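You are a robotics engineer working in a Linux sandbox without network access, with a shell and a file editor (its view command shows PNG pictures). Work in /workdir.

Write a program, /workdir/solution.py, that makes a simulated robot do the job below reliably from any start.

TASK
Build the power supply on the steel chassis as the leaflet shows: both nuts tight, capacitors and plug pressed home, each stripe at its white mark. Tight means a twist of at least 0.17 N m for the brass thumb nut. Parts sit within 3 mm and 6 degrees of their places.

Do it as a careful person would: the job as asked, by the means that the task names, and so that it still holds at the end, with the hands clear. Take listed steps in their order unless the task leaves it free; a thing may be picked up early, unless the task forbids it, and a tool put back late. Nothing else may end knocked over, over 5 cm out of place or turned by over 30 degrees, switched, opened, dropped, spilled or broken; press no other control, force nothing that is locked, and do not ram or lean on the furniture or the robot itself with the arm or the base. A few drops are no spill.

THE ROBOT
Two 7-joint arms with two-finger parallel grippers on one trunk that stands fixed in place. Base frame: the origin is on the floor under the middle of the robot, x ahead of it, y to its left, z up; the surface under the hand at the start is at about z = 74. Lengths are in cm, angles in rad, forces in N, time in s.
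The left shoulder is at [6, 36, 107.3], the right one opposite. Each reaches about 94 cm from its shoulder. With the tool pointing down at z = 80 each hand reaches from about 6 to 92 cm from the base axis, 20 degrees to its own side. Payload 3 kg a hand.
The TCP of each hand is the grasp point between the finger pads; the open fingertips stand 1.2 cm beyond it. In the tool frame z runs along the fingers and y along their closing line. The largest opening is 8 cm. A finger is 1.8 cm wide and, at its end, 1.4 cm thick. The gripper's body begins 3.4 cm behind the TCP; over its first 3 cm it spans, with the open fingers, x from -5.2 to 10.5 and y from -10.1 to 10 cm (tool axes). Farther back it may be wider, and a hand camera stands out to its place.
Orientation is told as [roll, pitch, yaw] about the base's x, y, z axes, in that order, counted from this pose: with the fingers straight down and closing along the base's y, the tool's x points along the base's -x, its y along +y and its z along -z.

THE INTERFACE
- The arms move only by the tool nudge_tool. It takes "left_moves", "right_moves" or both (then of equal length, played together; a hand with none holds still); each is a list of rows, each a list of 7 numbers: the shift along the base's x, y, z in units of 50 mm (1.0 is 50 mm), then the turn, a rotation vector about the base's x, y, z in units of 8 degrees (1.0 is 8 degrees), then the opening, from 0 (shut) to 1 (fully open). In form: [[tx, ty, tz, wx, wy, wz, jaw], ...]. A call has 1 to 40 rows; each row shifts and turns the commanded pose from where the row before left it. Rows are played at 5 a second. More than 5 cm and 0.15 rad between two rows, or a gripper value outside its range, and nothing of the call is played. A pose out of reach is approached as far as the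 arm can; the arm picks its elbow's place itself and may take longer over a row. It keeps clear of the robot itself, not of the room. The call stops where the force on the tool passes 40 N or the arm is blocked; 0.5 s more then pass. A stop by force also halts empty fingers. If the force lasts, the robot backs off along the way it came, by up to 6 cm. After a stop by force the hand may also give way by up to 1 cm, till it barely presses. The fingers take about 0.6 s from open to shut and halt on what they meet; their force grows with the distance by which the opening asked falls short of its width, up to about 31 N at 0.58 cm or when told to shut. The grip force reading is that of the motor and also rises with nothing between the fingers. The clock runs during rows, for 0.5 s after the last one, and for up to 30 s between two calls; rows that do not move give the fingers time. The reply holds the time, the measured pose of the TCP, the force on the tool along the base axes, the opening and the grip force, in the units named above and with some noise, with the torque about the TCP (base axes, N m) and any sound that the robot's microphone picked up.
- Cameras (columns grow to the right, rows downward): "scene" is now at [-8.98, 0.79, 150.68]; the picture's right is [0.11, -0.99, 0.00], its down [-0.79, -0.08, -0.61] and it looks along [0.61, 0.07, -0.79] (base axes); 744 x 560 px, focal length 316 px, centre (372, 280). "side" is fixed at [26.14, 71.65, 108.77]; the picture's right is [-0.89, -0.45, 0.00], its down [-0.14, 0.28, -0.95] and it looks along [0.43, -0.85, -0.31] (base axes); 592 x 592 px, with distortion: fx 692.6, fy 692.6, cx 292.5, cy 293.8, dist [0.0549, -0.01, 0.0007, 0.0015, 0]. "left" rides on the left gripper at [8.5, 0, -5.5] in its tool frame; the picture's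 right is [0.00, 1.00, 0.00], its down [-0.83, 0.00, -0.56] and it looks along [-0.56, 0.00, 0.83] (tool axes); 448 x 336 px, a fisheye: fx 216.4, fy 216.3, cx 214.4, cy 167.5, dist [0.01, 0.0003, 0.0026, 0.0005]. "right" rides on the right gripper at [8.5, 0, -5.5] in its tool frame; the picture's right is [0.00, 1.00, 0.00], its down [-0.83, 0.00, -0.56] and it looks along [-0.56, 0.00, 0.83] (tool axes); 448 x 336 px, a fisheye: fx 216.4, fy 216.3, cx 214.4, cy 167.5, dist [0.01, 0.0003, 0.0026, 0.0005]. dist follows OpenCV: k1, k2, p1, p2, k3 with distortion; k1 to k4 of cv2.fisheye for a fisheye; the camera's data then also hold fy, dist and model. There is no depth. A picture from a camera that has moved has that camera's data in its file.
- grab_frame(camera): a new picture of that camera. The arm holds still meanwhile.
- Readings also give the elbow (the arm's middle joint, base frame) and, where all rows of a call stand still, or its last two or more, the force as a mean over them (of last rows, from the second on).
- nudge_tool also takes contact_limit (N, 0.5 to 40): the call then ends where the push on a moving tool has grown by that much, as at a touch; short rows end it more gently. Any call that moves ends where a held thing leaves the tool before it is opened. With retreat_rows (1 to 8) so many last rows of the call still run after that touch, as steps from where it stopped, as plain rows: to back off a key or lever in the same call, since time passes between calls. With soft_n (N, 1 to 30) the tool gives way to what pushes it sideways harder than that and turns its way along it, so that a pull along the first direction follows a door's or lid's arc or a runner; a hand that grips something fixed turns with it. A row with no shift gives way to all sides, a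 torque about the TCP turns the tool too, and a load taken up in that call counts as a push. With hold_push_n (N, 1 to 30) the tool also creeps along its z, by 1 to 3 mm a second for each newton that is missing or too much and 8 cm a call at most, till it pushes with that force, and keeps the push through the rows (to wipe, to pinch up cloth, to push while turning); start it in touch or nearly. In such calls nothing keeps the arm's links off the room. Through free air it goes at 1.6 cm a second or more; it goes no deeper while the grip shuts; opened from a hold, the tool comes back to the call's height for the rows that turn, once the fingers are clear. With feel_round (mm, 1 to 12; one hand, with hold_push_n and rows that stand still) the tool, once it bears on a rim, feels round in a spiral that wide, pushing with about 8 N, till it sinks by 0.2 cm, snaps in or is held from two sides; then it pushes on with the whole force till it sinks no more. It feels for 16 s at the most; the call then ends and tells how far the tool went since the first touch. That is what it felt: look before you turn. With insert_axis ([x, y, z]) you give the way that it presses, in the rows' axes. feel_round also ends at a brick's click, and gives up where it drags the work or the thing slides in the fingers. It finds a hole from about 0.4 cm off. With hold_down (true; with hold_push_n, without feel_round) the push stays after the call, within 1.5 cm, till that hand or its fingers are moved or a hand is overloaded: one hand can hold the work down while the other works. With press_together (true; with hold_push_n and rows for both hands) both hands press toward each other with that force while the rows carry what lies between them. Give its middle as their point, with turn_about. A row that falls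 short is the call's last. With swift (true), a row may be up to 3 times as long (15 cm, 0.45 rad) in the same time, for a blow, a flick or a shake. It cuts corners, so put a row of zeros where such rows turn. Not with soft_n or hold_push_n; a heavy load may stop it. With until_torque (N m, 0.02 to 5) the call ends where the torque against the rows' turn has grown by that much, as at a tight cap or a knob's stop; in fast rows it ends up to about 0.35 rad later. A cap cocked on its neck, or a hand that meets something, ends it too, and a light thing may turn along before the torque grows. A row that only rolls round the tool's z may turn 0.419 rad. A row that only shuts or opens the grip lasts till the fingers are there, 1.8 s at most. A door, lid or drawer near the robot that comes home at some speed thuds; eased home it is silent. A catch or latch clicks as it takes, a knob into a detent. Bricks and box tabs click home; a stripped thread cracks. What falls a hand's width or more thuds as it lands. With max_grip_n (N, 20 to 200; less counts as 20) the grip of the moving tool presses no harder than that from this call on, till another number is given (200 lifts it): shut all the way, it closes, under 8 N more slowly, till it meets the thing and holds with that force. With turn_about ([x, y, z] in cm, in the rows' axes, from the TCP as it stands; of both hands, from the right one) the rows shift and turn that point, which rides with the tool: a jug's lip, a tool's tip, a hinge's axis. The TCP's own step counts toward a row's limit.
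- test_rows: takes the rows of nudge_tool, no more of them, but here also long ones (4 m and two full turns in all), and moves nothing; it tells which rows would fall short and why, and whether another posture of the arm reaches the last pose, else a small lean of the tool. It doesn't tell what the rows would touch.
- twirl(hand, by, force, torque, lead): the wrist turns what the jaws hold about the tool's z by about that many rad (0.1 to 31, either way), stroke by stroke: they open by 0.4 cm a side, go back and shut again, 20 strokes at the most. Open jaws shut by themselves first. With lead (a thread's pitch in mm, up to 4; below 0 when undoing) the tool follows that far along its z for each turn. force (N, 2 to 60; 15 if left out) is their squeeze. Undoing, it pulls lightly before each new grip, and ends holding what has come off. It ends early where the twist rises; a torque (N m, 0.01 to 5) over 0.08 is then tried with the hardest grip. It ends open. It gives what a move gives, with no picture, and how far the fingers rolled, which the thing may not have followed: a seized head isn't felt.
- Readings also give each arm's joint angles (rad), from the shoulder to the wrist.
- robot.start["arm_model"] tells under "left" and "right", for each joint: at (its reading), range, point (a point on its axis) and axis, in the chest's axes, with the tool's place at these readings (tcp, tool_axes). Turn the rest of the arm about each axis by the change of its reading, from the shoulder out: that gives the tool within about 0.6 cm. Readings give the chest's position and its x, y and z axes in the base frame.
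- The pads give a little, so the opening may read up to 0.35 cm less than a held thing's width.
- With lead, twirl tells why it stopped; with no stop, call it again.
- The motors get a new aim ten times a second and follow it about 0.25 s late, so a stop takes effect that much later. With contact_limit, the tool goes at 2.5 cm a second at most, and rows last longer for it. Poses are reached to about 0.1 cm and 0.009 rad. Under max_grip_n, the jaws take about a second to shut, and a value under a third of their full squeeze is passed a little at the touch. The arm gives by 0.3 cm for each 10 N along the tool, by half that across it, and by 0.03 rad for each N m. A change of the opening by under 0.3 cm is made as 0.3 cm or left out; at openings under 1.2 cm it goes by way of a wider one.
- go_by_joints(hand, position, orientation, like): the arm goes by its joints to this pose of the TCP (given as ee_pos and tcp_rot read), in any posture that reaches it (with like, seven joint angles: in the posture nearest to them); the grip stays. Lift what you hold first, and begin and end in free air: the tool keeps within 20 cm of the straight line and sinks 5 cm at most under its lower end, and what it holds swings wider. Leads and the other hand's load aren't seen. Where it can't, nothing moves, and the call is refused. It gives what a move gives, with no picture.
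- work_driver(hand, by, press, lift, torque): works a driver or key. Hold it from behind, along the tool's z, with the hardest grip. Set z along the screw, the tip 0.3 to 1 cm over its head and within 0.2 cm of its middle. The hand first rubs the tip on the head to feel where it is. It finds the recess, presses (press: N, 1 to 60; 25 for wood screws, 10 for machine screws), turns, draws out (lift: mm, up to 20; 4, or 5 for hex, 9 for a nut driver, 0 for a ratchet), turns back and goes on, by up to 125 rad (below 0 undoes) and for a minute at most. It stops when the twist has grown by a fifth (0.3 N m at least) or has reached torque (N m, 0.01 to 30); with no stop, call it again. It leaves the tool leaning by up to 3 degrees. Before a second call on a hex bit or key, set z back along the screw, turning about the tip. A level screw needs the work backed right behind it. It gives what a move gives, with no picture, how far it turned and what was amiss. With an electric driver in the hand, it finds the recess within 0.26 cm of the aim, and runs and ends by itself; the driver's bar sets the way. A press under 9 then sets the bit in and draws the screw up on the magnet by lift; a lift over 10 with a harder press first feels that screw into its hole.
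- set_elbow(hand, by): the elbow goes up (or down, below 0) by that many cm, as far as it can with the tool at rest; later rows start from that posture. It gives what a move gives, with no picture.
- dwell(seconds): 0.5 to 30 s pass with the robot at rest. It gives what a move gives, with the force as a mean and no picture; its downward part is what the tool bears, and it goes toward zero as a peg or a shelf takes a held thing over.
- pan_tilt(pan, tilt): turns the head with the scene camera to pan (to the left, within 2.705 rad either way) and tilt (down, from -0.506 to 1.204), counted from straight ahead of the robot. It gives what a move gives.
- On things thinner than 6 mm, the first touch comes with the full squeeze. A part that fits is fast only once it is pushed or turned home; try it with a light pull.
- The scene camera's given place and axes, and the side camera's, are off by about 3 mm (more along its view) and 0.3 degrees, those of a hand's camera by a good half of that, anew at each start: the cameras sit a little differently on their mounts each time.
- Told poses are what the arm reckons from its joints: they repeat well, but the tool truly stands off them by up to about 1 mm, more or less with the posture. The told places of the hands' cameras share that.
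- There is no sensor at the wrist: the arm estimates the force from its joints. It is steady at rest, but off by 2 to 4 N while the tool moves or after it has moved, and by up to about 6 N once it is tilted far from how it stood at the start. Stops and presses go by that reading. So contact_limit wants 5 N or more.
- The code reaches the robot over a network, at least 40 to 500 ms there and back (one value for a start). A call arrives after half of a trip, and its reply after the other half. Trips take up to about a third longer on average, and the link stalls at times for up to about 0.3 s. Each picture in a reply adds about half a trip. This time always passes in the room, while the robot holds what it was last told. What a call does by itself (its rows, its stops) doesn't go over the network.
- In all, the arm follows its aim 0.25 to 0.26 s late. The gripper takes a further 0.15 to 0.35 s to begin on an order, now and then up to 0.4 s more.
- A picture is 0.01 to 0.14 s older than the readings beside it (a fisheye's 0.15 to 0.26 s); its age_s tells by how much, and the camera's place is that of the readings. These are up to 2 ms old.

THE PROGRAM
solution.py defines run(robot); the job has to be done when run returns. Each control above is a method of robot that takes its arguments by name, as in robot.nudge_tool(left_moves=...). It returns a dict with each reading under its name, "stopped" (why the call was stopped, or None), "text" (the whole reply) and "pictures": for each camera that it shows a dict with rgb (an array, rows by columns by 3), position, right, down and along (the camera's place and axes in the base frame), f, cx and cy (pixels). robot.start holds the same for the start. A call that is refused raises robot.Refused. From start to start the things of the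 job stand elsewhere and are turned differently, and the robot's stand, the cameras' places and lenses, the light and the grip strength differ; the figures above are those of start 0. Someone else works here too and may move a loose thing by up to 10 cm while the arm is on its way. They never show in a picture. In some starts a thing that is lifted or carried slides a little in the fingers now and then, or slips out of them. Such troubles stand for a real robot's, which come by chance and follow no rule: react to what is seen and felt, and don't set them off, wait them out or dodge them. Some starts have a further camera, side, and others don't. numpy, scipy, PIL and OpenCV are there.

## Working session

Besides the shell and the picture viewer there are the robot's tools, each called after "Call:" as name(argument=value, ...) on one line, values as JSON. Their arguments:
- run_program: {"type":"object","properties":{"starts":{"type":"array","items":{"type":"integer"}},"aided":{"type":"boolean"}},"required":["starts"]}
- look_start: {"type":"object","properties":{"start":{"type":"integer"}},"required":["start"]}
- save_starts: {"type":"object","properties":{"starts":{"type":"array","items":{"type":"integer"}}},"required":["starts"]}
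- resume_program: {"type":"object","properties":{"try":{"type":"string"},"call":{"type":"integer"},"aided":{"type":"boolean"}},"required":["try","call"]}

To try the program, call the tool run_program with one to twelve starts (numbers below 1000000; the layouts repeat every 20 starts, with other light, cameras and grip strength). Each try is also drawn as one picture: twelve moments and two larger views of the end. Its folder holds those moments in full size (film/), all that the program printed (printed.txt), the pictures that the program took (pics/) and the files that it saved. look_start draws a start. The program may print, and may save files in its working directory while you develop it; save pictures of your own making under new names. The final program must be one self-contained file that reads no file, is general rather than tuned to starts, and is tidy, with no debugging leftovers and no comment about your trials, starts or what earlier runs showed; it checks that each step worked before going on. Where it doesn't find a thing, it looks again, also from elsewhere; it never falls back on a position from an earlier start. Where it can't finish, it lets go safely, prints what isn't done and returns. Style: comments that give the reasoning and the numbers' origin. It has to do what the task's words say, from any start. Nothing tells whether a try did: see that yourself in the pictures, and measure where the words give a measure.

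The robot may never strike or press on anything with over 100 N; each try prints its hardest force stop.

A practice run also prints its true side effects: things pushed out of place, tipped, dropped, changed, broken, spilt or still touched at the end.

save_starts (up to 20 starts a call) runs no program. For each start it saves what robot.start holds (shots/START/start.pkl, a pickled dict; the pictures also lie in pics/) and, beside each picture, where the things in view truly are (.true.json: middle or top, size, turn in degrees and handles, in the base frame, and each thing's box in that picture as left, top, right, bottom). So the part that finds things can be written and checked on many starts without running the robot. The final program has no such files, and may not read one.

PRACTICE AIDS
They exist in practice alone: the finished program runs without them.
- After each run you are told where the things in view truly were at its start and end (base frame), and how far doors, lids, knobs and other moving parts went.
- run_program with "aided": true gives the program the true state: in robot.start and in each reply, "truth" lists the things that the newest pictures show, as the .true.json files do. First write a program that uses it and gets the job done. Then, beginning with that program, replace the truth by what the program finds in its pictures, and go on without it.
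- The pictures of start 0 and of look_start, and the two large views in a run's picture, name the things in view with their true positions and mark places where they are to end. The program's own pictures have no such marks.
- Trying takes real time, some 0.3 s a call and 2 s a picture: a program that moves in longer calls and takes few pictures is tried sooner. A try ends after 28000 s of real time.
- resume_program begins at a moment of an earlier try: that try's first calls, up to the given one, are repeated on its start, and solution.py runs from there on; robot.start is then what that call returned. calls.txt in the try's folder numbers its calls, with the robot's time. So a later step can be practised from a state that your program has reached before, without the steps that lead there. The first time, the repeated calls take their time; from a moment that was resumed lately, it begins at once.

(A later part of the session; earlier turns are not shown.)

```bash
cd /workdir && ls && wc src/*.py && cat dev/mk.sh && ls runs | tail -15
```

```text
dev
old
pics
runs
shots
solution.py
src
start0
tmp
   131    569   3996 src/10_geometry.py
   120    720   5497 src/20_shapes.py
   123    864   6676 src/25_kinds.py
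   342   2282  17953 src/30_vision.py
   241   1337  11324 src/40_arm.py
   251   1633  12850 src/50_finding.py
   192   1296  10713 src/60_bench.py
   279   1942  15140 src/70_planning.py
   494   2662  23834 src/80_job.py
  2173  13305 107983 total
#!/bin/bash
# mk.sh "SKIP tuple" : development build
cd /workdir; (cat src/*.py dev/hooks.py dev/tr.py; echo "SKIP = ${1:-()}"; [ -n "$2" ] && cat $2) > solution.py; python3 -c "exec(open('solution.py').read())"
019_start59
020_start64
020_start66
020_start71
020_start77
021_start25
021_start26
021_start27
021_start29
021_start30
021_start32
021_start33
021_start34
021_start36
021_start41
```

```bash
cd /workdir && cat src/70_planning.py
```

```text
# ---------------------------------------------------------------------------- planning

@lru_cache(maxsize=None)
def hand_points(shut, opened):
    """Points on the fingers from one opening to the other, and on the rest of the hand."""
    return cloud(finger_solids(shut) + finger_solids(opened), 0.65), cloud(body_solids(), 1.3)


class Room:
    """How high the bench is everywhere, with a margin. A hand that is clear of that is also
    clear all the way up, and all the way down to there."""

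    def __init__(self, bench, but=None, margin=0.0):
        self.heights = bench.heights(but)
        # From 7 cm beside the mat on lie the neighbours' leads and cardboard, up to 1.3 cm high.
        litter = 1.3 * ~spread_out(bench.mat, 5 / CELL).any(0)
        self.for_body = spread_out(np.maximum(self.heights, litter), 3 + margin / CELL) + 0.25 + margin
        self.for_fingers = spread_out(self.heights, 1 + margin / CELL) + 0.12 + margin

    @staticmethod
    def depth(heights, points, poses):
        points = points @ poses[:, :3, :3].transpose(0, 2, 1) + poses[:, None, :3, 3]
        return (heights[cells(points)] - points[..., 2]).max(1)

    def lack(self, poses, shut, opened, load=None):
        """By how much the hand, with the points of its load, is too low at each of the poses."""
        poses = np.reshape(poses, (-1, 4, 4))
        fingers, body = hand_points(round(shut, 1), round(opened, 1))
        fingers = fingers if load is None else np.vstack([fingers, load])
        return np.maximum(self.depth(self.for_fingers, fingers, poses),
                          self.depth(self.for_body, body, poses))

    def free_spots(self, mat, count):
        """The places on the mat that are farthest from everything, within easy reach."""
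        free = cv2.distanceTransform((self.heights <= 0).astype(np.uint8), cv2.DIST_L2, 5) * CELL
        inland = cv2.distanceTransform(mat.astype(np.uint8), cv2.DIST_L2, 5) * CELL
        worth = np.minimum(free, 12) - 0.08 * norm(MAP - [48, -8], axis=-1) - 99 * (inland < 4)
        worth[free < 4] = -99     # the heat sink reaches 3.6 cm from its middle
        for _ in range(count):
            cell = np.unravel_index(worth.argmax(), worth.shape)
            if worth[cell] > -50:
                yield shift(*MAP[cell], 0)
            worth[norm(MAP - MAP[cell], axis=-1) < 9] = -99


def holds(kind, grips, pose, leans):
    """The ways to grip a part as it rests, with a level closing line: grip and tool pose."""
    for grip in grips:
        if grip.line and abs(pose[2, :3] @ grip.line) > 0.3:
            continue
        line, point = grip.heading(pose), apply(pose, grip.point)
        if grip.line == Z:      # on the part's ends, the fingertips have to stay above its pins
            point[2] = apply(pose, kind.pins)[:, 2].max() + 1.3
        yaws = (heading(pose) + np.arange(0, FULL_TURN - 0.01, 0.5 / max(grip.width, 2)) if line is None
                else line + grip.askew + np.array([-0.5, 0.5]) * np.pi)
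        for yaw, lean in product(yaws, leans):
            yield grip, placed(attitude(yaw, lean * DEG), point)


def allowed_drop(kind):
    """The fingertips may reach below a low part, which then sinks the last bit by itself."""
    return 0.7 if kind in DISCS else 0.4 if kind in (RECTIFIER, NUT) else 0


def lean_and_roll(pose):
    return np.arctan2(pose[2, 0], -pose[2, 2]), np.arcsin(np.clip(pose[2, 1], -1, 1))


def strain(hand, room, poses):
    """How awkward the arm stands at the poses, which it passes in turn; inf where it cannot."""
    chain, cost = hand.chain, 0.0
    joints, last = chain.rest, chain.tool
    for pose in poses:
        joints, last = chain.follow(joints, chain.line(last, pose, 8, 0.3)), pose
        if joints is None:
            return np.inf
        to_stop = np.minimum(joints - chain.limits[:, 0], chain.limits[:, 1] - joints)
        to_stop[3] = min(to_stop[3], joints[3] - 0.6)      # a straight elbow cannot feel or steer
        to_stop[4:] -= 0.15                                # the wrist's angles are less well foreseen
        wrist = chain.forward(joints)[1][5]
        shell = wrist + 7.5 * np.array([[0, 0, -1], [1, 0, 0], [0.7, 0, -0.7], [0, -0.7, -0.7]])
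        if to_stop.min() < 0.07 or (room.for_body[cells(shell)] > shell[:, 2]).any():
            return np.inf
        cost += (0.2 / (to_stop + 0.03)).sum() + (norm((wrist - chain.points[0])[:2]) / 65) ** 4
    return cost


# pick and place are poses of the tool; goal is that of the part.
Move = namedtuple("Move", "cost hand grip gap pick place goal")

LEANS = range(-35, 56, 5)     # farther, camera or socket would touch the table
RELEASE_GAP = 0.35


def carries(room, kind, grips, pose, goals, leans):
    """Every grip by which a part can go from its pose to one of the goals."""
    moves, drop = [], allowed_drop(kind)
    for grip, pick in holds(kind, grips, pose, leans):
        lean, roll = lean_and_roll((goals @ inv(grip.squeezed(pick, pose))).transpose(1, 2, 0))
        some = (abs(roll) < 0.3) & (-39 * DEG < lean) & (lean < 56 * DEG)
        if not some.any():
            continue
        # The fingers come down with a good gap to the part if that costs no height.
        lift, gap = min((max(room.lack(pick, grip.width, grip.span() + 2 * gap)[0], 0) - 0.1 * gap, gap)
                        for gap in (0.8, 0.35))
        pick = raised(pick, lift + 0.1 * gap)
        held = grip.squeezed(pick, pose)
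        enough = min(0.42, 0.5 * norm(np.subtract(grip.high, grip.low)))
        if grip.bite(held) < enough:
            continue
        places = goals[some] @ inv(held)
        lacks = np.maximum(room.lack(places, grip.width, grip.width + 2 * RELEASE_GAP) - drop, 0)
        for goal, place, lack, end_lean in zip(goals[some], places, lacks, lean[some]):
            higher = inv(place) @ raised(place, lack)
            bite = grip.bite(inv(higher) @ held)
            if bite >= enough:
                cost = 3 * (0.9 - bite) + lift + lack - gap + grip.makeshift + 2 * abs(grip.askew)
                cost += 0.8 * abs(lean_and_roll(pick)[0]) + 1.2 * abs(end_lean)
                moves.append(Move(cost, None, grip, gap, pick @ higher, place @ higher, goal))
    return moves


def failed_before(part, hand, move):
    """How much speaks against a move because it is like those that went wrong."""
    def alike(a, b):
        return apart(a, b) < 2 and norm(difference(a, b)[3:]) < 0.5

    return sum((1 + (hand is failed.hand)) * (0.25 + alike(move.pick, failed.pick) + 0.5 * alike(move.place, failed.place))
               for failed in part.failures if apart(move.pick, failed.pick) < 4)


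def best_move(hands, room, moves, part, seat):
    """The move and hand that do best when the arm's posture is counted in, or None."""
    def rough_cost(hand, move):
        """The wrist's turn and the reach, which are quick to tell. A nut is run down in strokes
        of half a turn, for which the wrist best starts wound back by half of that."""
        ends, wound = (move.pick, move.place), 1.5 * (seat.way == "screw")
        twist = [hand.chain.coordinates(end)[3] - hand.chain.middle_yaw(end) - wound for end in ends]
        reach = [norm(end[:2, 3] - hand.chain.points[0, :2]) for end in ends]
        cost = 0.08 * np.square(twist).sum() + (max(reach) / 75) ** 4 + 0.5 * hand.parked
        return move.cost + cost + failed_before(part, hand, move)

    def within_reach(hand):
        """The roughly best moves that the hand can make; the farther down, the more are skipped."""
        ranked = sorted(moves, key=partial(rough_cost, hand))
        for rank in np.unique(np.geomspace(8, 7 + len(moves), 40).round()) - 8 if moves else ():
            move = ranked[int(rank)]
            cost = strain(hand, room, [raised(move.pick, 5), move.pick, raised(move.place, 5), move.place])
            if cost < np.inf:
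                yield move._replace(cost=rough_cost(hand, move) + cost / 2, hand=hand)

    return min((move for hand in hands for move in islice(within_reach(hand), 4)),
               key=lambda move: move.cost, default=None)


# Where a part is to go: its pose on a base (None for the table), how far above that it first
# meets a stud or the holes, and how it gets from there into place.
Seat = namedtuple("Seat", "base pose entry way")
TABLE_SEAT = Seat(None, None, 0, "lay")


def ways_round(pose, period):
    return np.array([pose @ turn(z=yaw) for yaw in np.arange(0, FULL_TURN - 0.01, period or np.pi / 12)])


class Planner:
    """Chooses the next move that brings a part nearer to its seat on the chassis."""

    def __init__(self, bench, hands, part, seat):
        self.bench, self.hands, self.part, self.kind, self.seat = bench, hands, part, part.kind, seat
        self.room = Room(bench, but=part)

    def best(self, pose, seats, leans, makeshift=False):
        """The best move to any of the seats, each given with its poses; and that seat."""
        grips = self.kind.upturned_grips if tilt(pose) > 2.3 else self.kind.grips
        found, grips = [], [grip for grip in grips if makeshift or not grip.makeshift]
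        for seat, goals in seats:
            moves = carries(self.room, self.kind, grips, pose, goals, leans)
            found.append((best_move(self.hands, self.room, moves, self.part, seat), seat))
        return min((pair for pair in found if pair[0]), key=lambda pair: pair[0].cost, default=None)

    def on_table(self, rests, spots):
        """Free spots; one to which the part has been brought in vain comes last."""
        spots = sorted(self.room.free_spots(self.bench.mat, spots),
                       key=lambda spot: sum(apart(spot, pose) < 4 for pose in self.part.stopovers))
        return [(TABLE_SEAT, ways_round(spot, 0) @ rest) for spot in spots for rest in rests]

    def stands(self):
        """Where the part can stand upright; one with pins only in the block's holes."""
        if self.kind not in (CAPACITOR, PLUG):
            return self.on_table([np.eye(4)], 3)
        block = self.bench.block
        rests, period = ((PLUG_REST,), FULL_TURN) if self.kind is PLUG else (CAPACITOR_RESTS, 0)
        rests = [shift(0, y, BLOCK_TOP) for y in rests]
        return [(Seat(block, rest, 0.7, "stand"), ways_round(block.pose @ rest, period)) for rest in rests
                if self.room.heights[cells((block.pose @ rest)[:3, 3])] < BLOCK_TOP + 1]

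    def forward(self, pose):
        """A move to the seat; for a part that is not upright, one that rights it by a quarter turn."""
        if tilt(pose) < 0.3:
            goals = ways_round(self.seat.base.pose @ self.seat.pose, self.kind.period)
            lean = tilt(pose) / DEG
            return self.best(pose, [(self.seat, goals)], (0, lean, -lean) if self.kind.leans(pose) else (0,))
        if tilt(pose) < 1.8:
            return self.best(pose, self.stands(), LEANS)
        sides = [[rest for rest in rests if 1.3 < tilt(rest) < 1.8] for rests in (self.kind.rests, self.kind.tumbles)]
        return self.best(pose, self.on_table(sides[0] or sides[1], 3), LEANS)

    def overturn(self, pose):
        """A part that cannot be righted from one side gets onto the other by way of its top."""
        tops = [rest for rest in self.kind.tumbles if tilt(rest) > 3 and 1.3 < tilt(pose) < 1.8]
        return self.best(pose, self.on_table(tops, 3), LEANS)

    def sideways(self, pose, then):
        """A move to a free spot, and a heading there, from which then() finds a move."""
        rest = resting(self.kind.solids, pose)
        if self.kind.leans(pose):
            rest = max([np.eye(4), *self.kind.rests, *self.kind.tumbles], key=lambda rest: rest[2, :3] @ pose[2, :3])
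        for seat, goals in self.on_table([rest], 6) if tilt(rest) > 0.3 else self.stands():
            onward = [(then(goal), goal) for goal in goals[::2]]
            onward = sorted((plan[0].cost, number, goal) for number, (plan, goal) in enumerate(onward) if plan)
            for count in (3, len(onward)) if onward else ():
                goals = np.array([goal for *_, goal in onward[:count]])
                plan = self.best(pose, [(seat, goals)], LEANS[1::2], makeshift=True)
                if plan:
                    return plan
        return None

    def shove(self, pose):
        """A push with the shut fingertips that brings a cornered part onto more level ground."""
        points, heights = apply(pose, cloud(self.kind.solids, 0.4)), self.room.heights
        middle, with_part, moves = points.mean(0) * [1, 1, 0], Room(self.bench), []

        def blocked(step):
            return (heights[cells(points + step)] > points[:, 2] + 0.25).sum()

        for bearing, quarter in product(np.arange(24) * FULL_TURN / 24, range(4)):
            step = apply(turn(z=bearing), [CELL, 0, 0])
            tool = attitude(bearing + quarter * np.pi / 2)
            way = np.array([placed(tool, middle + n * step) for n in range(-32, 32)])
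            lowest = self.room.lack(way, 0, 0)
            touch = (with_part.lack(way[:32], 0, 0) > lowest[:32] + 0.1).argmax()
            top = points[(points - middle) @ step < 0, 2].max()
            for count in (10, 16, 24) if touch > 1 else ():
                z, goal = lowest[touch - 2:touch + count + 1].max(), middle + count * step
                bite = top - (z - 1.22)
                if bite > 0.15 and max(blocked(n * step) for n in range(count)) == blocked(0) and self.bench.mat[cells(goal)]:
                    uneven = heights[norm(MAP - goal[:2], axis=-1) < 4.5].std()
                    # Away from the table's edge is safer, should the part roll on.
                    cost = 5 * uneven - 2 * min(bite, 0.8) - 0.5 * np.cos(bearing)
                    moves.append(Move(cost, None, None, 0, raised(way[touch - 2], z), raised(way[touch + count], z), None))
        return best_move(self.hands, self.room, moves, self.part, TABLE_SEAT)

    def next_move(self, pose):
        plan = self.forward(pose)
        if plan and failed_before(self.part, plan[0].hand, plan[0]) < 4:
            return plan
        plan = self.sideways(pose, self.forward) or plan
        if plan or any(rest[2, :3] @ pose[2, :3] > 0.9 for rest in self.kind.rests):
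            return plan
        return self.overturn(pose) or self.sideways(pose, self.overturn)


def steps(chassis):
    """The leaflet's steps 2 to 9: what goes where on the chassis."""
    def on_stud(stud, z, way="thread"):
        return Seat(chassis, shift(*stud[:2], z), stud[2] - z, way)

    def on_board(y):
        return Seat(chassis, shift(0, y, BOARD_TOP), 0.7, "press")

    return [(RUBBER_DISC, on_stud(LONG_STUD, PLATE_TOP)), (TRANSFORMER, on_stud(LONG_STUD, 1.9)),
            (RUBBER_DISC, on_stud(LONG_STUD, 4.9)), (STEEL_DISC, on_stud(LONG_STUD, 5.2)),
            (SINK, on_stud(SHORT_STUD, PLATE_TOP)), (RECTIFIER, on_stud(SHORT_STUD, 1.8)),
            # The low nut goes first: the palm that turns it sweeps over the long stud.
            (NUT, on_stud(SHORT_STUD, 2.7, "screw")), (NUT, on_stud(LONG_STUD, 5.5, "screw")),
            *((CAPACITOR, on_board(y)) for y in CAPACITOR_SEATS), (PLUG, on_board(PLUG_SEAT))]
```

```bash
cd /workdir && cat src/80_job.py
```

```text
# ---------------------------------------------------------------------------- the job

# A point in the tool's axes that the camera sees from 13 cm, only 15 degrees off the vertical,
# so that a doubt about its height hardly matters, and clear of anything that the fingers hold.
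SIGHT = 5.1, 0, 7.1
TIGHT = 0.17    # N m, as the task asks


class Job:
    def __init__(self, robot):
        self.robot, self.bench = robot, Bench()
        self.hands = self.left, self.right = Hand(robot, "left"), Hand(robot, "right")
        self.setbacks, self.block_oriented = 0, False

    # ---- getting about

    def cross(self, hand, target):
        """Up, across, and down to the target or as near above it as is well clear of everything.
        Tells whether the hand got over the target."""
        room = Room(self.bench, but=hand.part, margin=1.2)
        load = apply(hand.held, hand.part.kind.points) if hand.part else None

        def clear_height(end):
            way = hand.chain.line(at_height(hand.pose, 0), at_height(end, 0), 1, 0.1)
            return room.lack(way, *sorted((hand.jaw, hand.opening)), load).max()

        def go(*targets):
            if hand.move(*targets, stride=2.5 if hand.part else 3.5):
                raise Mishap("the hand met something on its way")

        for _ in range(3):
            start, height = hand.pose, clear_height(target)
            up, over = (at_height(pose, max(pose[2, 3], height)) for pose in (start, target))
            go(up, up, over)
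            if not hand.raise_elbow() and (hand.is_at(over) or hand.is_at(start)):
                break
        arrived, height = hand.is_at(over), max(clear_height(hand.pose), target[2, 3])
        if height < hand.pose[2, 3] - 1:
            go(at_height(hand.pose, height))
        return arrived

    def park(self, hand, unwind=False):
        if not hand.parked:
            spot = placed(DOWN, [31, 60 if hand is self.left else -60, 25])
            if not self.cross(hand, spot) or unwind or abs(hand.chain.joints[2]) > 0.7:
                trace("UNWIND", hand, hand.chain.joints)
                hand.unwind(spot)
            hand.parked = True

    def travel(self, hand, target):
        """Only one hand is over the mat at a time."""
        self.park(self.right if hand is self.left else self.left)
        hand.parked = False
        return self.cross(hand, target)

    def come_down_to(self, hand, target):
        if not self.travel(hand, target):
            raise OutOfReach()
        hand.approach(target)

    # ---- looking

    def look_at(self, hand, point, yaw):
        tool = attitude(yaw)
        tool = placed(tool, point - apply(tool, SIGHT))
        if not self.travel(hand, tool) and apart(hand.pose, tool) > 7:
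            raise OutOfReach()
        return hand.look()

    def overlook(self, x, y, z=20):
        """A picture from high up, by the hand of that side."""
        hand = self.left if y > 2 else self.right
        hand.jaw = FULL_OPENING
        self.travel(hand, placed(DOWN, [x, y, z]))
        return hand.look()

    def survey(self):
        """Map the bench and find every part. From 20 cm up a picture shows 25 cm each way well."""
        views = [self.overlook(x, y) for x, y in ((55, -28), (55, -7), (37, -7), (37, -28),
                                                  (37, 32), (37, 12), (55, 32), (55, 12))]
        foot = self.bench.map_surroundings(views)
        if foot[0, 3] > 68:
            views += [self.overlook(foot[0, 3] - 5, y) for y in (20, 3)]
        self.bench.search(views, [self.bench.chassis])
        self.find_lost([self.bench.chassis])
        for hand in self.hands:
            table = hand.table
            self.calibrate(hand)
            for view in views:
                if view.side == hand.side:
                    view.camera = raised(view.tool, table - hand.table) @ hand.mount
        self.bench.search(views, self.bench.lost())
        self.bench.map_peg_board()
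        return True

    def find_lost(self, things):
        """Look again, first where the things were last seen, then all over; each time from new places."""
        def missing():
            return [thing for thing in things if thing.pose is None]

        places = [np.clip(thing.last_seen[:2, 3], [34, -36], [66, 40])
                  for thing in missing() if thing.last_seen is not None]
        ring = self.setbacks + np.arange(3) * FULL_TURN / 3
        rounds = [np.c_[x + 3 + 6 * np.cos(ring), y + 6 * np.sin(ring)] for x, y in places]
        rounds += [[(x, y + 3 * np.cos(ring[0])) for x in (35, 50, 65)] for y in (-32, -16, 0, 18, 36)]
        views = []
        for places in rounds:
            if missing():
                views += [self.overlook(x, y, 16) for x, y in places]
                self.bench.search(views, missing(), fallen=True, least=CONVINCING if places is rounds[-1] else SURE)
        if missing():
            raise Setback(f"the {missing()[0].kind.name} was not found")

    def calibrate(self, hand):
        """Find how the camera sits on the hand, and the table's height, by views of the board."""
        chassis, shots = self.bench.chassis, []
        hand.jaw = FULL_OPENING
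        for yaw, lean in (110, 0), (45, 15), (45, -25), (-10, 0), (-100, 0):
            yaw = hand.chain.middle_yaw(chassis.pose) + yaw * DEG * (1 if hand is self.left else -1)
            pose = placed(attitude(yaw, lean * DEG), apply(chassis.pose, [0, 0, 10]))
            if strain(hand, Room(self.bench), [pose]) < np.inf:
                self.travel(hand, pose)
                view = hand.look()
                shots.append((view, self.bench.measure_base(chassis, view, spread=[0.3, 0.3, 1, 0.02, 0.02, 0.02])))

        def misses(steps):
            mount, place = stepped(hand.mount, steps[:6]), stepped(chassis.pose, steps[6:])
            # The told mount is good to about 3 mm and 0.2 degrees, and the board is level.
            rows = [steps[:3] / 0.3, steps[3:6] / 0.003, steps[9:11] / 0.001]
            for view, found in shots:
                doubt = inv(found.information + 1e-3 * np.eye(6)) + np.diag([0.02] * 3 + [0.001] * 3) ** 2
                miss = difference(view.tool @ mount @ inv(view.camera) @ found.pose, place)
                rows.append(np.linalg.cholesky(inv(doubt)).T @ miss)
            return np.concatenate(rows)

        solution = least_squares(misses, np.zeros(12), loss="soft_l1", f_scale=2)
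        pose = stepped(chassis.pose, solution.x[6:] * [1, 1, 1, 0, 0, 1])
        hand.mount = stepped(hand.mount, solution.x[:6])
        hand.table += pose[2, 3]
        trace("cal", hand, solution.x[:6], pose[2, 3], solution.cost, len(shots))
        hand.read(hand.reply)
        self.bench.note(chassis, at_height(pose, 0))

    def locate(self, hand, seat, yaw):
        """Measure the seat's base in the posture in which the hand is to work on it."""
        point = seat.pose[:3, 3] if seat.base is self.bench.block else (0, 0, BOARD_TOP)
        view = self.look_at(hand, apply(seat.base.pose, point), yaw)
        if hand.part:
            self.check_hold(hand, view)
        self.bench.measure_base(seat.base, view)

    def orient_block(self):
        """From afar the block looks much the same both ways round."""
        block = self.bench.block
        hand = self.left if block.pose[1, 3] > 2 else self.right
        hand.jaw = FULL_OPENING
        views = [self.look_at(hand, apply(block.pose, [0, y, BLOCK_TOP]), 0) for y in (-4, 4)]
        views = [self.bench.staged(view, block, block.pose) for view in views]
        fits = [[fit_print(BLOCK, [fit_outline(BLOCK, pose, view), pose], view) for view in views]
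                for pose in ways_round(at_height(block.pose, 0), np.pi)]
        trace("block", *[np.array([f.share, f.gain]) for both in fits for f in both])
        block.pose = max(fits, key=lambda both: sum(found.gain for found in both))[0].pose
        self.block_oriented = True

    # ---- picking up

    def pick(self, part, move):
        """Grip the part as planned, after a look from above and one from close by."""
        def unmoved(pose):
            if can_roll(kind, pose):    # the stripe may be underneath, and does not matter yet
                pose = nearest_alike(pose, planned, 0)
            change = difference(pose, planned)
            if norm(change[:2]) > 0.8 or norm(change[3:]) > 0.2:
                raise Setback(f"the {kind.name} has moved")
            return pose

        hand, grip, planned, kind = move.hand, move.grip, part.pose, part.kind
        hold = inv(planned) @ move.pick
        hand.jaw = min(grip.span() + 2 * move.gap, FULL_OPENING)
        views = [self.look_at(hand, apply(planned, kind.middle), yaw_of(move.pick))]
        pose = unmoved(self.bench.measure(part, views, [planned]))
        self.come_down_to(hand, raised(pose @ hold, 3))
        views.append(hand.look())
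        pose = unmoved(self.bench.measure(part, views, [part.pose], rise=0.02))
        hand.approach(raised(pose @ hold, 0.5))
        hand.settle(pose @ hold, 0.07)
        # For a thin part on a bare top the fingertips have to go right down to that top.
        deeper = 0.4 if grip.bite(inv(hold)) < 0.3 else 0
        if hand.lower((pose @ hold)[2, 3] - deeper) > 0.3 + deeper:
            raise Mishap(f"the fingers do not get down by the {kind.name}")
        hand.set_jaws(0)
        trace("shut", hand, difference(hand.pose, pose @ hold))
        if not grip.width - 0.5 < hand.opening < grip.span() + 0.2:
            self.bench.note(part, None)
            raise Setback(f"the fingers missed the {kind.name}")
        hand.part, hand.held = part, grip.squeezed(hand.pose, pose)
        hand.as_gripped = self.bench.staged(hand.look(), part, pose), hand.held
        trace("grip", part, part.pose)
        hand.move(raised(hand.pose, 1.5), stride=0.4)

    def check_hold(self, hand, view):
        """Follow the part if it slides in the fingers. Tells whether it has since the last look."""
        (first_view, held), view = hand.as_gripped, self.bench.staged(view, hand.part, hand.part.pose)
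        if (view.covered | first_view.covered).sum() > 0.4 * view.outline(hand.part.kind.solids, hand.part.pose).sum():
            return False
        slide, found, unmoved = track_slide(hand.part.kind.solids, held, first_view, view)
        if found > unmoved + 0.08:
            held = slide @ held
        change = difference(held, hand.held)
        trace("SLID" if found > unmoved + 0.08 else "hold", hand.part, hand.pose @ held, found, unmoved, *[change][:int(change.any())])
        if found < 0.35:    # in another light over half of the edges are still found
            raise Setback(f"the {hand.part.kind.name} has turned in the fingers")
        hand.held = held
        hand.read(hand.reply)
        return norm(change[:3]) > 0.1

    # ---- putting down

    def aim(self, hand, grip, goal, entry):
        """Bring the part to just above where it meets its seat. Gives the tool's pose at the seat."""
        room = Room(self.bench, but=hand.part, margin=-0.25)
        for attempt in range(3):
            seated = goal @ inv(hand.held)
            lack = room.lack(seated, grip.width, grip.width)[0] - allowed_drop(hand.part.kind)
            if lack > 0:
                trace("lack", lack)
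                raise Setback(f"there is no room to set the {hand.part.kind.name} down as it is held")
            if attempt:
                hand.approach(raised(seated, entry + 0.5))
            else:
                self.come_down_to(hand, raised(seated, entry + 0.7))
            if not self.check_hold(hand, hand.look()):
                break
        hand.approach(raised(seated, entry + 0.25))
        hand.settle(seated)
        return seated

    def feel_in(self, hand, seated, width, push):
        """Feel for the way in. A part that sinks far from the aim has only slipped off the stud."""
        hand.feel(width, push)
        trace("felt", hand, inv(hand.pose[:3, :3]) @ difference(hand.pose, seated)[:3])
        return apart(hand.pose, seated) < 0.45

    def lay(self, hand, seated, entry):
        hand.lower(seated[2, 3] - 0.4)
        return True

    def stand(self, hand, seated, entry):
        if hand.lower(seated[2, 3] - 0.1) > 0.4:
            self.feel_in(hand, seated, 3, 6)
        return hand.pose[2, 3] < seated[2, 3] + 0.4

    def thread(self, hand, seated, entry):
        tip = seated[2, 3] + entry
        if hand.lower(tip - 0.45) > 0.2 and not self.feel_in(hand, seated, 3, 6):
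            return False
        if hand.pose[2, 3] > tip - 0.25:
            return False
        hand.lower(seated[2, 3] + 0.05, stride=0.22)
        return True

    def screw(self, hand, seated, entry):
        """Start the nut by a turn and a half."""
        tip = seated[2, 3] + entry
        if hand.lower(tip - 0.5) > 0.35 and not self.feel_in(hand, seated, 3, 8):
            return False
        trace("nut on", hand, hand.pose[2, 3] - tip)
        hand.part = None
        hand.twirl(3 * np.pi)
        return True

    def press(self, hand, seated, entry):
        """Start the pins in their holes; the pads would slide down the part from about 25 N on.
        A part that has reached the board is not lifted again, for the chassis might come along."""
        if hand.lower(seated[2, 3] + 0.2) > entry + 0.3:
            return False
        trace("pins on", hand, hand.pose[2, 3] - seated[2, 3])
        self.feel_in(hand, seated, 2, 18)
        return True

    def let_go(self, hand):
        hand.part = None
        if hand.jaw == 0:
            hand.set_jaws(hand.opening + 2 * RELEASE_GAP + 0.2)     # the pads spring back by 0.2
        hand.move(raised(hand.pose, 3), stride=0.5)

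    def inspect(self, hand, part, seat, guesses, yaw):
        """Measure how the part has come to lie, from close by and from above."""
        views = [hand.look(), self.look_at(hand, apply(part.pose, part.kind.middle), yaw)]
        if seat.base is self.bench.chassis:
            self.locate(hand, seat, yaw)
        self.bench.measure(part, views, guesses, rise=0.1, tip=0.03 * (seat.way == "press"))

    def carry(self, part, move, seat):
        hand, goal = move.hand, move.goal
        trace("move", part, move, seat)
        if seat.base:
            on_base = inv(seat.base.pose) @ goal
            hand.jaw = FULL_OPENING
            self.locate(hand, seat, yaw_of(move.place))
        self.pick(part, move)
        part.bound_for = goal
        for attempt in range(3):
            if seat.base:
                if attempt:
                    self.locate(hand, seat, yaw_of(move.place))
                goal = seat.base.pose @ on_base
            seated = self.aim(hand, move.grip, goal, seat.entry)
            if getattr(self, seat.way)(hand, seated, seat.entry):
                break
            trace("AGAIN", hand)
            hand.move(at_height(hand.pose, seated[2, 3] + seat.entry + 1), stride=0.4)
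        else:
            raise Setback(f"the {part.kind.name} does not go in")
        trace("down", hand, inv(hand.pose[:3, :3]) @ difference(hand.pose, seated)[:3])
        guesses = [shift(*difference(hand.pose, seated)[:2], 0) @ goal, part.pose]
        self.let_go(hand)
        self.inspect(hand, part, seat, guesses, yaw_of(seated))

    # ---- making fast

    def reach_for(self, part, seat, height, opening):
        """Bring a hand to just above this height over the seat. Gives the hand, and its pose there."""
        def there(tool):
            return placed(tool, apply(seat.base.pose @ seat.pose, [0, 0, height]))

        room, poses = Room(self.bench, but=part), ways_round(there(DOWN), 0)
        moves = [Move(max(lack, -1), None, None, 0, pose, pose, None)
                 for pose, lack in zip(poses, room.lack(poses, opening, opening)) if lack < 0.2]
        move = best_move(self.hands, room, moves, part, seat)
        if not move:
            raise Setback(f"there is no room to work on the {part.kind.name}")
        part.failures.append(move)      # should this have to be done again, then another way
        move.hand.jaw = opening
        self.locate(move.hand, seat, yaw_of(move.pick))
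        self.come_down_to(move.hand, raised(there(move.pick), 1))
        return move.hand, there(move.pick)

    def tighten(self, nut, seat):
        """A new grip, right on the stud's axis, keeps the turning from dragging the chassis."""
        height = nut.pose[2, 3] - seat.pose[2, 3] + nut.kind.grips[0].point[2] + 0.1
        hand, pose = self.reach_for(nut, seat, height, 3.6)
        hand.settle(pose)
        hand.lower(pose[2, 3])
        for _ in range(4):
            if hand.twirl(31):
                break
        trace("twirl", hand, hand.pose[2, 3] - pose[2, 3])
        twist = hand.wring()
        self.let_go(hand)
        self.inspect(hand, nut, seat, [seat.base.pose @ seat.pose, nut.pose], yaw_of(pose))
        if twist < TIGHT + 0.03 or nut.pose[2, 3] > seat.pose[2, 3] + 0.25:
            raise Setback("the nut is not tight yet")

    def press_home(self, part, seat):
        """Press with the shut fingertips, harder than the stiffest fit of 25 N needs."""
        hand, home = self.reach_for(part, seat, part.kind.points[:, 2].max() + 1.2, 0)
        hand.lower(home[2, 3] - 0.3)
        trace("top", hand, hand.pose[2, 3] - home[2, 3])
        if hand.pose[2, 3] < home[2, 3] + seat.entry + 0.1:
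            hand.move(raised(home, -1.1), stride=0.045, contact_limit=30)   # slowly, lest it slam home
        trace("top", hand, hand.pose[2, 3] - home[2, 3])
        proud = hand.pose[2, 3] - home[2, 3]
        hand.move(raised(home, 3), stride=0.5)
        part.misfit, part.pressed = proud > 0.5 and part.pressed, True
        self.inspect(hand, part, seat, [seat.base.pose @ seat.pose, part.pose], yaw_of(home))
        # Pins that have not snapped in hold it up by over 0.3 cm; touch and sight have to agree.
        if max(abs(proud), part.pose[2, 3] - seat.pose[2, 3]) > 0.2:
            raise Setback(f"the {part.kind.name} is not home yet")

    # ---- the steps

    def advance(self, part, seat):
        """One move that brings the part nearer to its seat. Tells whether there was room for one."""
        if seat.way == "press" and tilt(part.pose) > 0.3 and not self.block_oriented:
            self.orient_block()
        part.pose = self.bench.grounded(part)
        plan = Planner(self.bench, self.hands, part, seat).next_move(part.pose)
        if plan:
            part.failures.append(plan[0])
            self.carry(part, *plan)
            part.failures.pop()
            part.stopovers.append(part.pose)
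            part.misfit = part.pressed = False
        return bool(plan)

    def dislodge(self, part, seat):
        """Push a part that no grip gets at, if there is room for that. It then has to be found anew."""
        move = Planner(self.bench, self.hands, part, seat).shove(part.pose)
        if move:
            trace("SHOVE", part, part.pose, move.pick[:3, 3], move.place[:3, 3])
            part.failures.append(move)
            move.hand.jaw = 0
            self.come_down_to(move.hand, move.pick)
            move.hand.move(move.place, stride=0.25, contact_limit=10)
            move.hand.move(raised(move.hand.pose, 3), stride=0.5)
        self.bench.note(part, None)

    def stand_up(self, part, seat):
        """Makes a move toward having the part upright; tells when no more can be done about that."""
        return tilt(part.pose) < 0.3 or not self.advance(part, seat)

    def install(self, kind, seat):
        """Does the next thing toward having a part of this kind on the seat; tells when it is."""
        goal = seat.base.pose @ seat.pose
        part = min((thing for thing in self.bench.loose() if thing.kind is kind),
                   key=lambda thing: (tilt(thing.pose) > 0.3, apart(thing.pose, goal)))
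        miss = inv(goal) @ part.pose
        askew = max(abs(wrap(heading(miss), kind.period)) if kind.period else 0, tilt(miss))
        if norm(miss[:3, 3]) < 1.5: trace("seated?", miss[:3, 3], askew / DEG)
        # What is yet to be made fast stands higher, and its thread or its pins will still align it.
        make_fast = {"screw": self.tighten, "press": self.press_home}.get(seat.way)
        allowed = (0.6, 0.3 + seat.entry, 20 * DEG) if make_fast else (0.3, 0.3, 5 * DEG)
        if part.misfit or np.greater((norm(miss[:2, 3]), abs(miss[2, 3]), askew), allowed).any():
            if not self.advance(part, seat):
                self.dislodge(part, seat)
                raise Setback(f"there is no room to grip the {kind.name}")
            return False
        if make_fast:
            make_fast(part, seat)
        part.seat, part.pose = seat.pose, seat.base.pose @ seat.pose
        return True

    def withdraw(self):
        for hand in self.hands:
            self.park(hand)
        return True

    # ---- setbacks

    def put_back(self, hand):
        """Set the held part down where it came from; a disc, which might miss its peg, on the mat."""
        view, held = hand.as_gripped
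        goal = view.tool @ held
        if hand.part.kind in DISCS:
            spots = Room(self.bench, but=hand.part).free_spots(self.bench.mat, 1)
            goal = placed(goal, next(spots, goal)[:3, 3])
        hand.move(raised(hand.pose, 1.5), stride=0.4)
        self.come_down_to(hand, raised(goal @ inv(hand.held), 2))
        hand.lower(hand.pose[2, 3] - 2.3)

    def recover(self, setback):
        """Hands empty and up. What was held, or may have been moved, has to be found anew."""
        self.setbacks, self.block_oriented = self.setbacks + 1, False
        for hand in (hand for hand in self.hands if not hand.parked):
            hand.rest(1)
            doubtful = [thing for thing in self.bench.loose() if thing is hand.part
                        or isinstance(setback, Mishap) and apart(thing.pose, hand.pose) < 15]
            if hand.part and hand.opening > EMPTY:
                with suppress(Setback):
                    self.put_back(hand)
            self.let_go(hand)
            for thing in doubtful:
                self.bench.note(thing, None)
            if isinstance(setback, OutOfReach):
                with suppress(Setback, self.robot.Refused):
                    self.park(hand, unwind=True)

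    def persist(self, step, needed=()):
        """Repeat a step till it tells that it is done. The needed things are first found, if lost."""
        allowed = self.setbacks + 7
        for _ in range(20):
            try:
                self.find_lost(needed)
                if step():
                    return True
            # A fit to a picture that shows nothing like the thing can also break down.
            except (Setback, self.robot.Refused, ValueError, IndexError, cv2.error) as setback:
                print(f"Setback: {setback}.")
                self.recover(setback)
                if self.setbacks > allowed:
                    break
        return False

    def build(self):
        todo, things = steps(self.bench.chassis), self.bench.things
        going = self.persist(self.survey)
        while todo and going:
            kind, seat = todo[0]
            if seat.way == "press":
                # Righting a part takes room, of which there is most before the board is filled.
                for part in sorted(self.bench.loose(), key=lambda thing: thing.pose[0, 3]):
                    self.persist(partial(self.stand_up, part, seat), things)
            going = skip(11 - len(todo)) or self.persist(partial(self.install, kind, seat), things)
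            if going:
                todo.pop(0)
        self.persist(self.withdraw)
        print("Not fitted: " + ", ".join(kind.name for kind, _ in todo) if todo else "The power supply is built.")


def run(robot):
    Job(robot).build()
```

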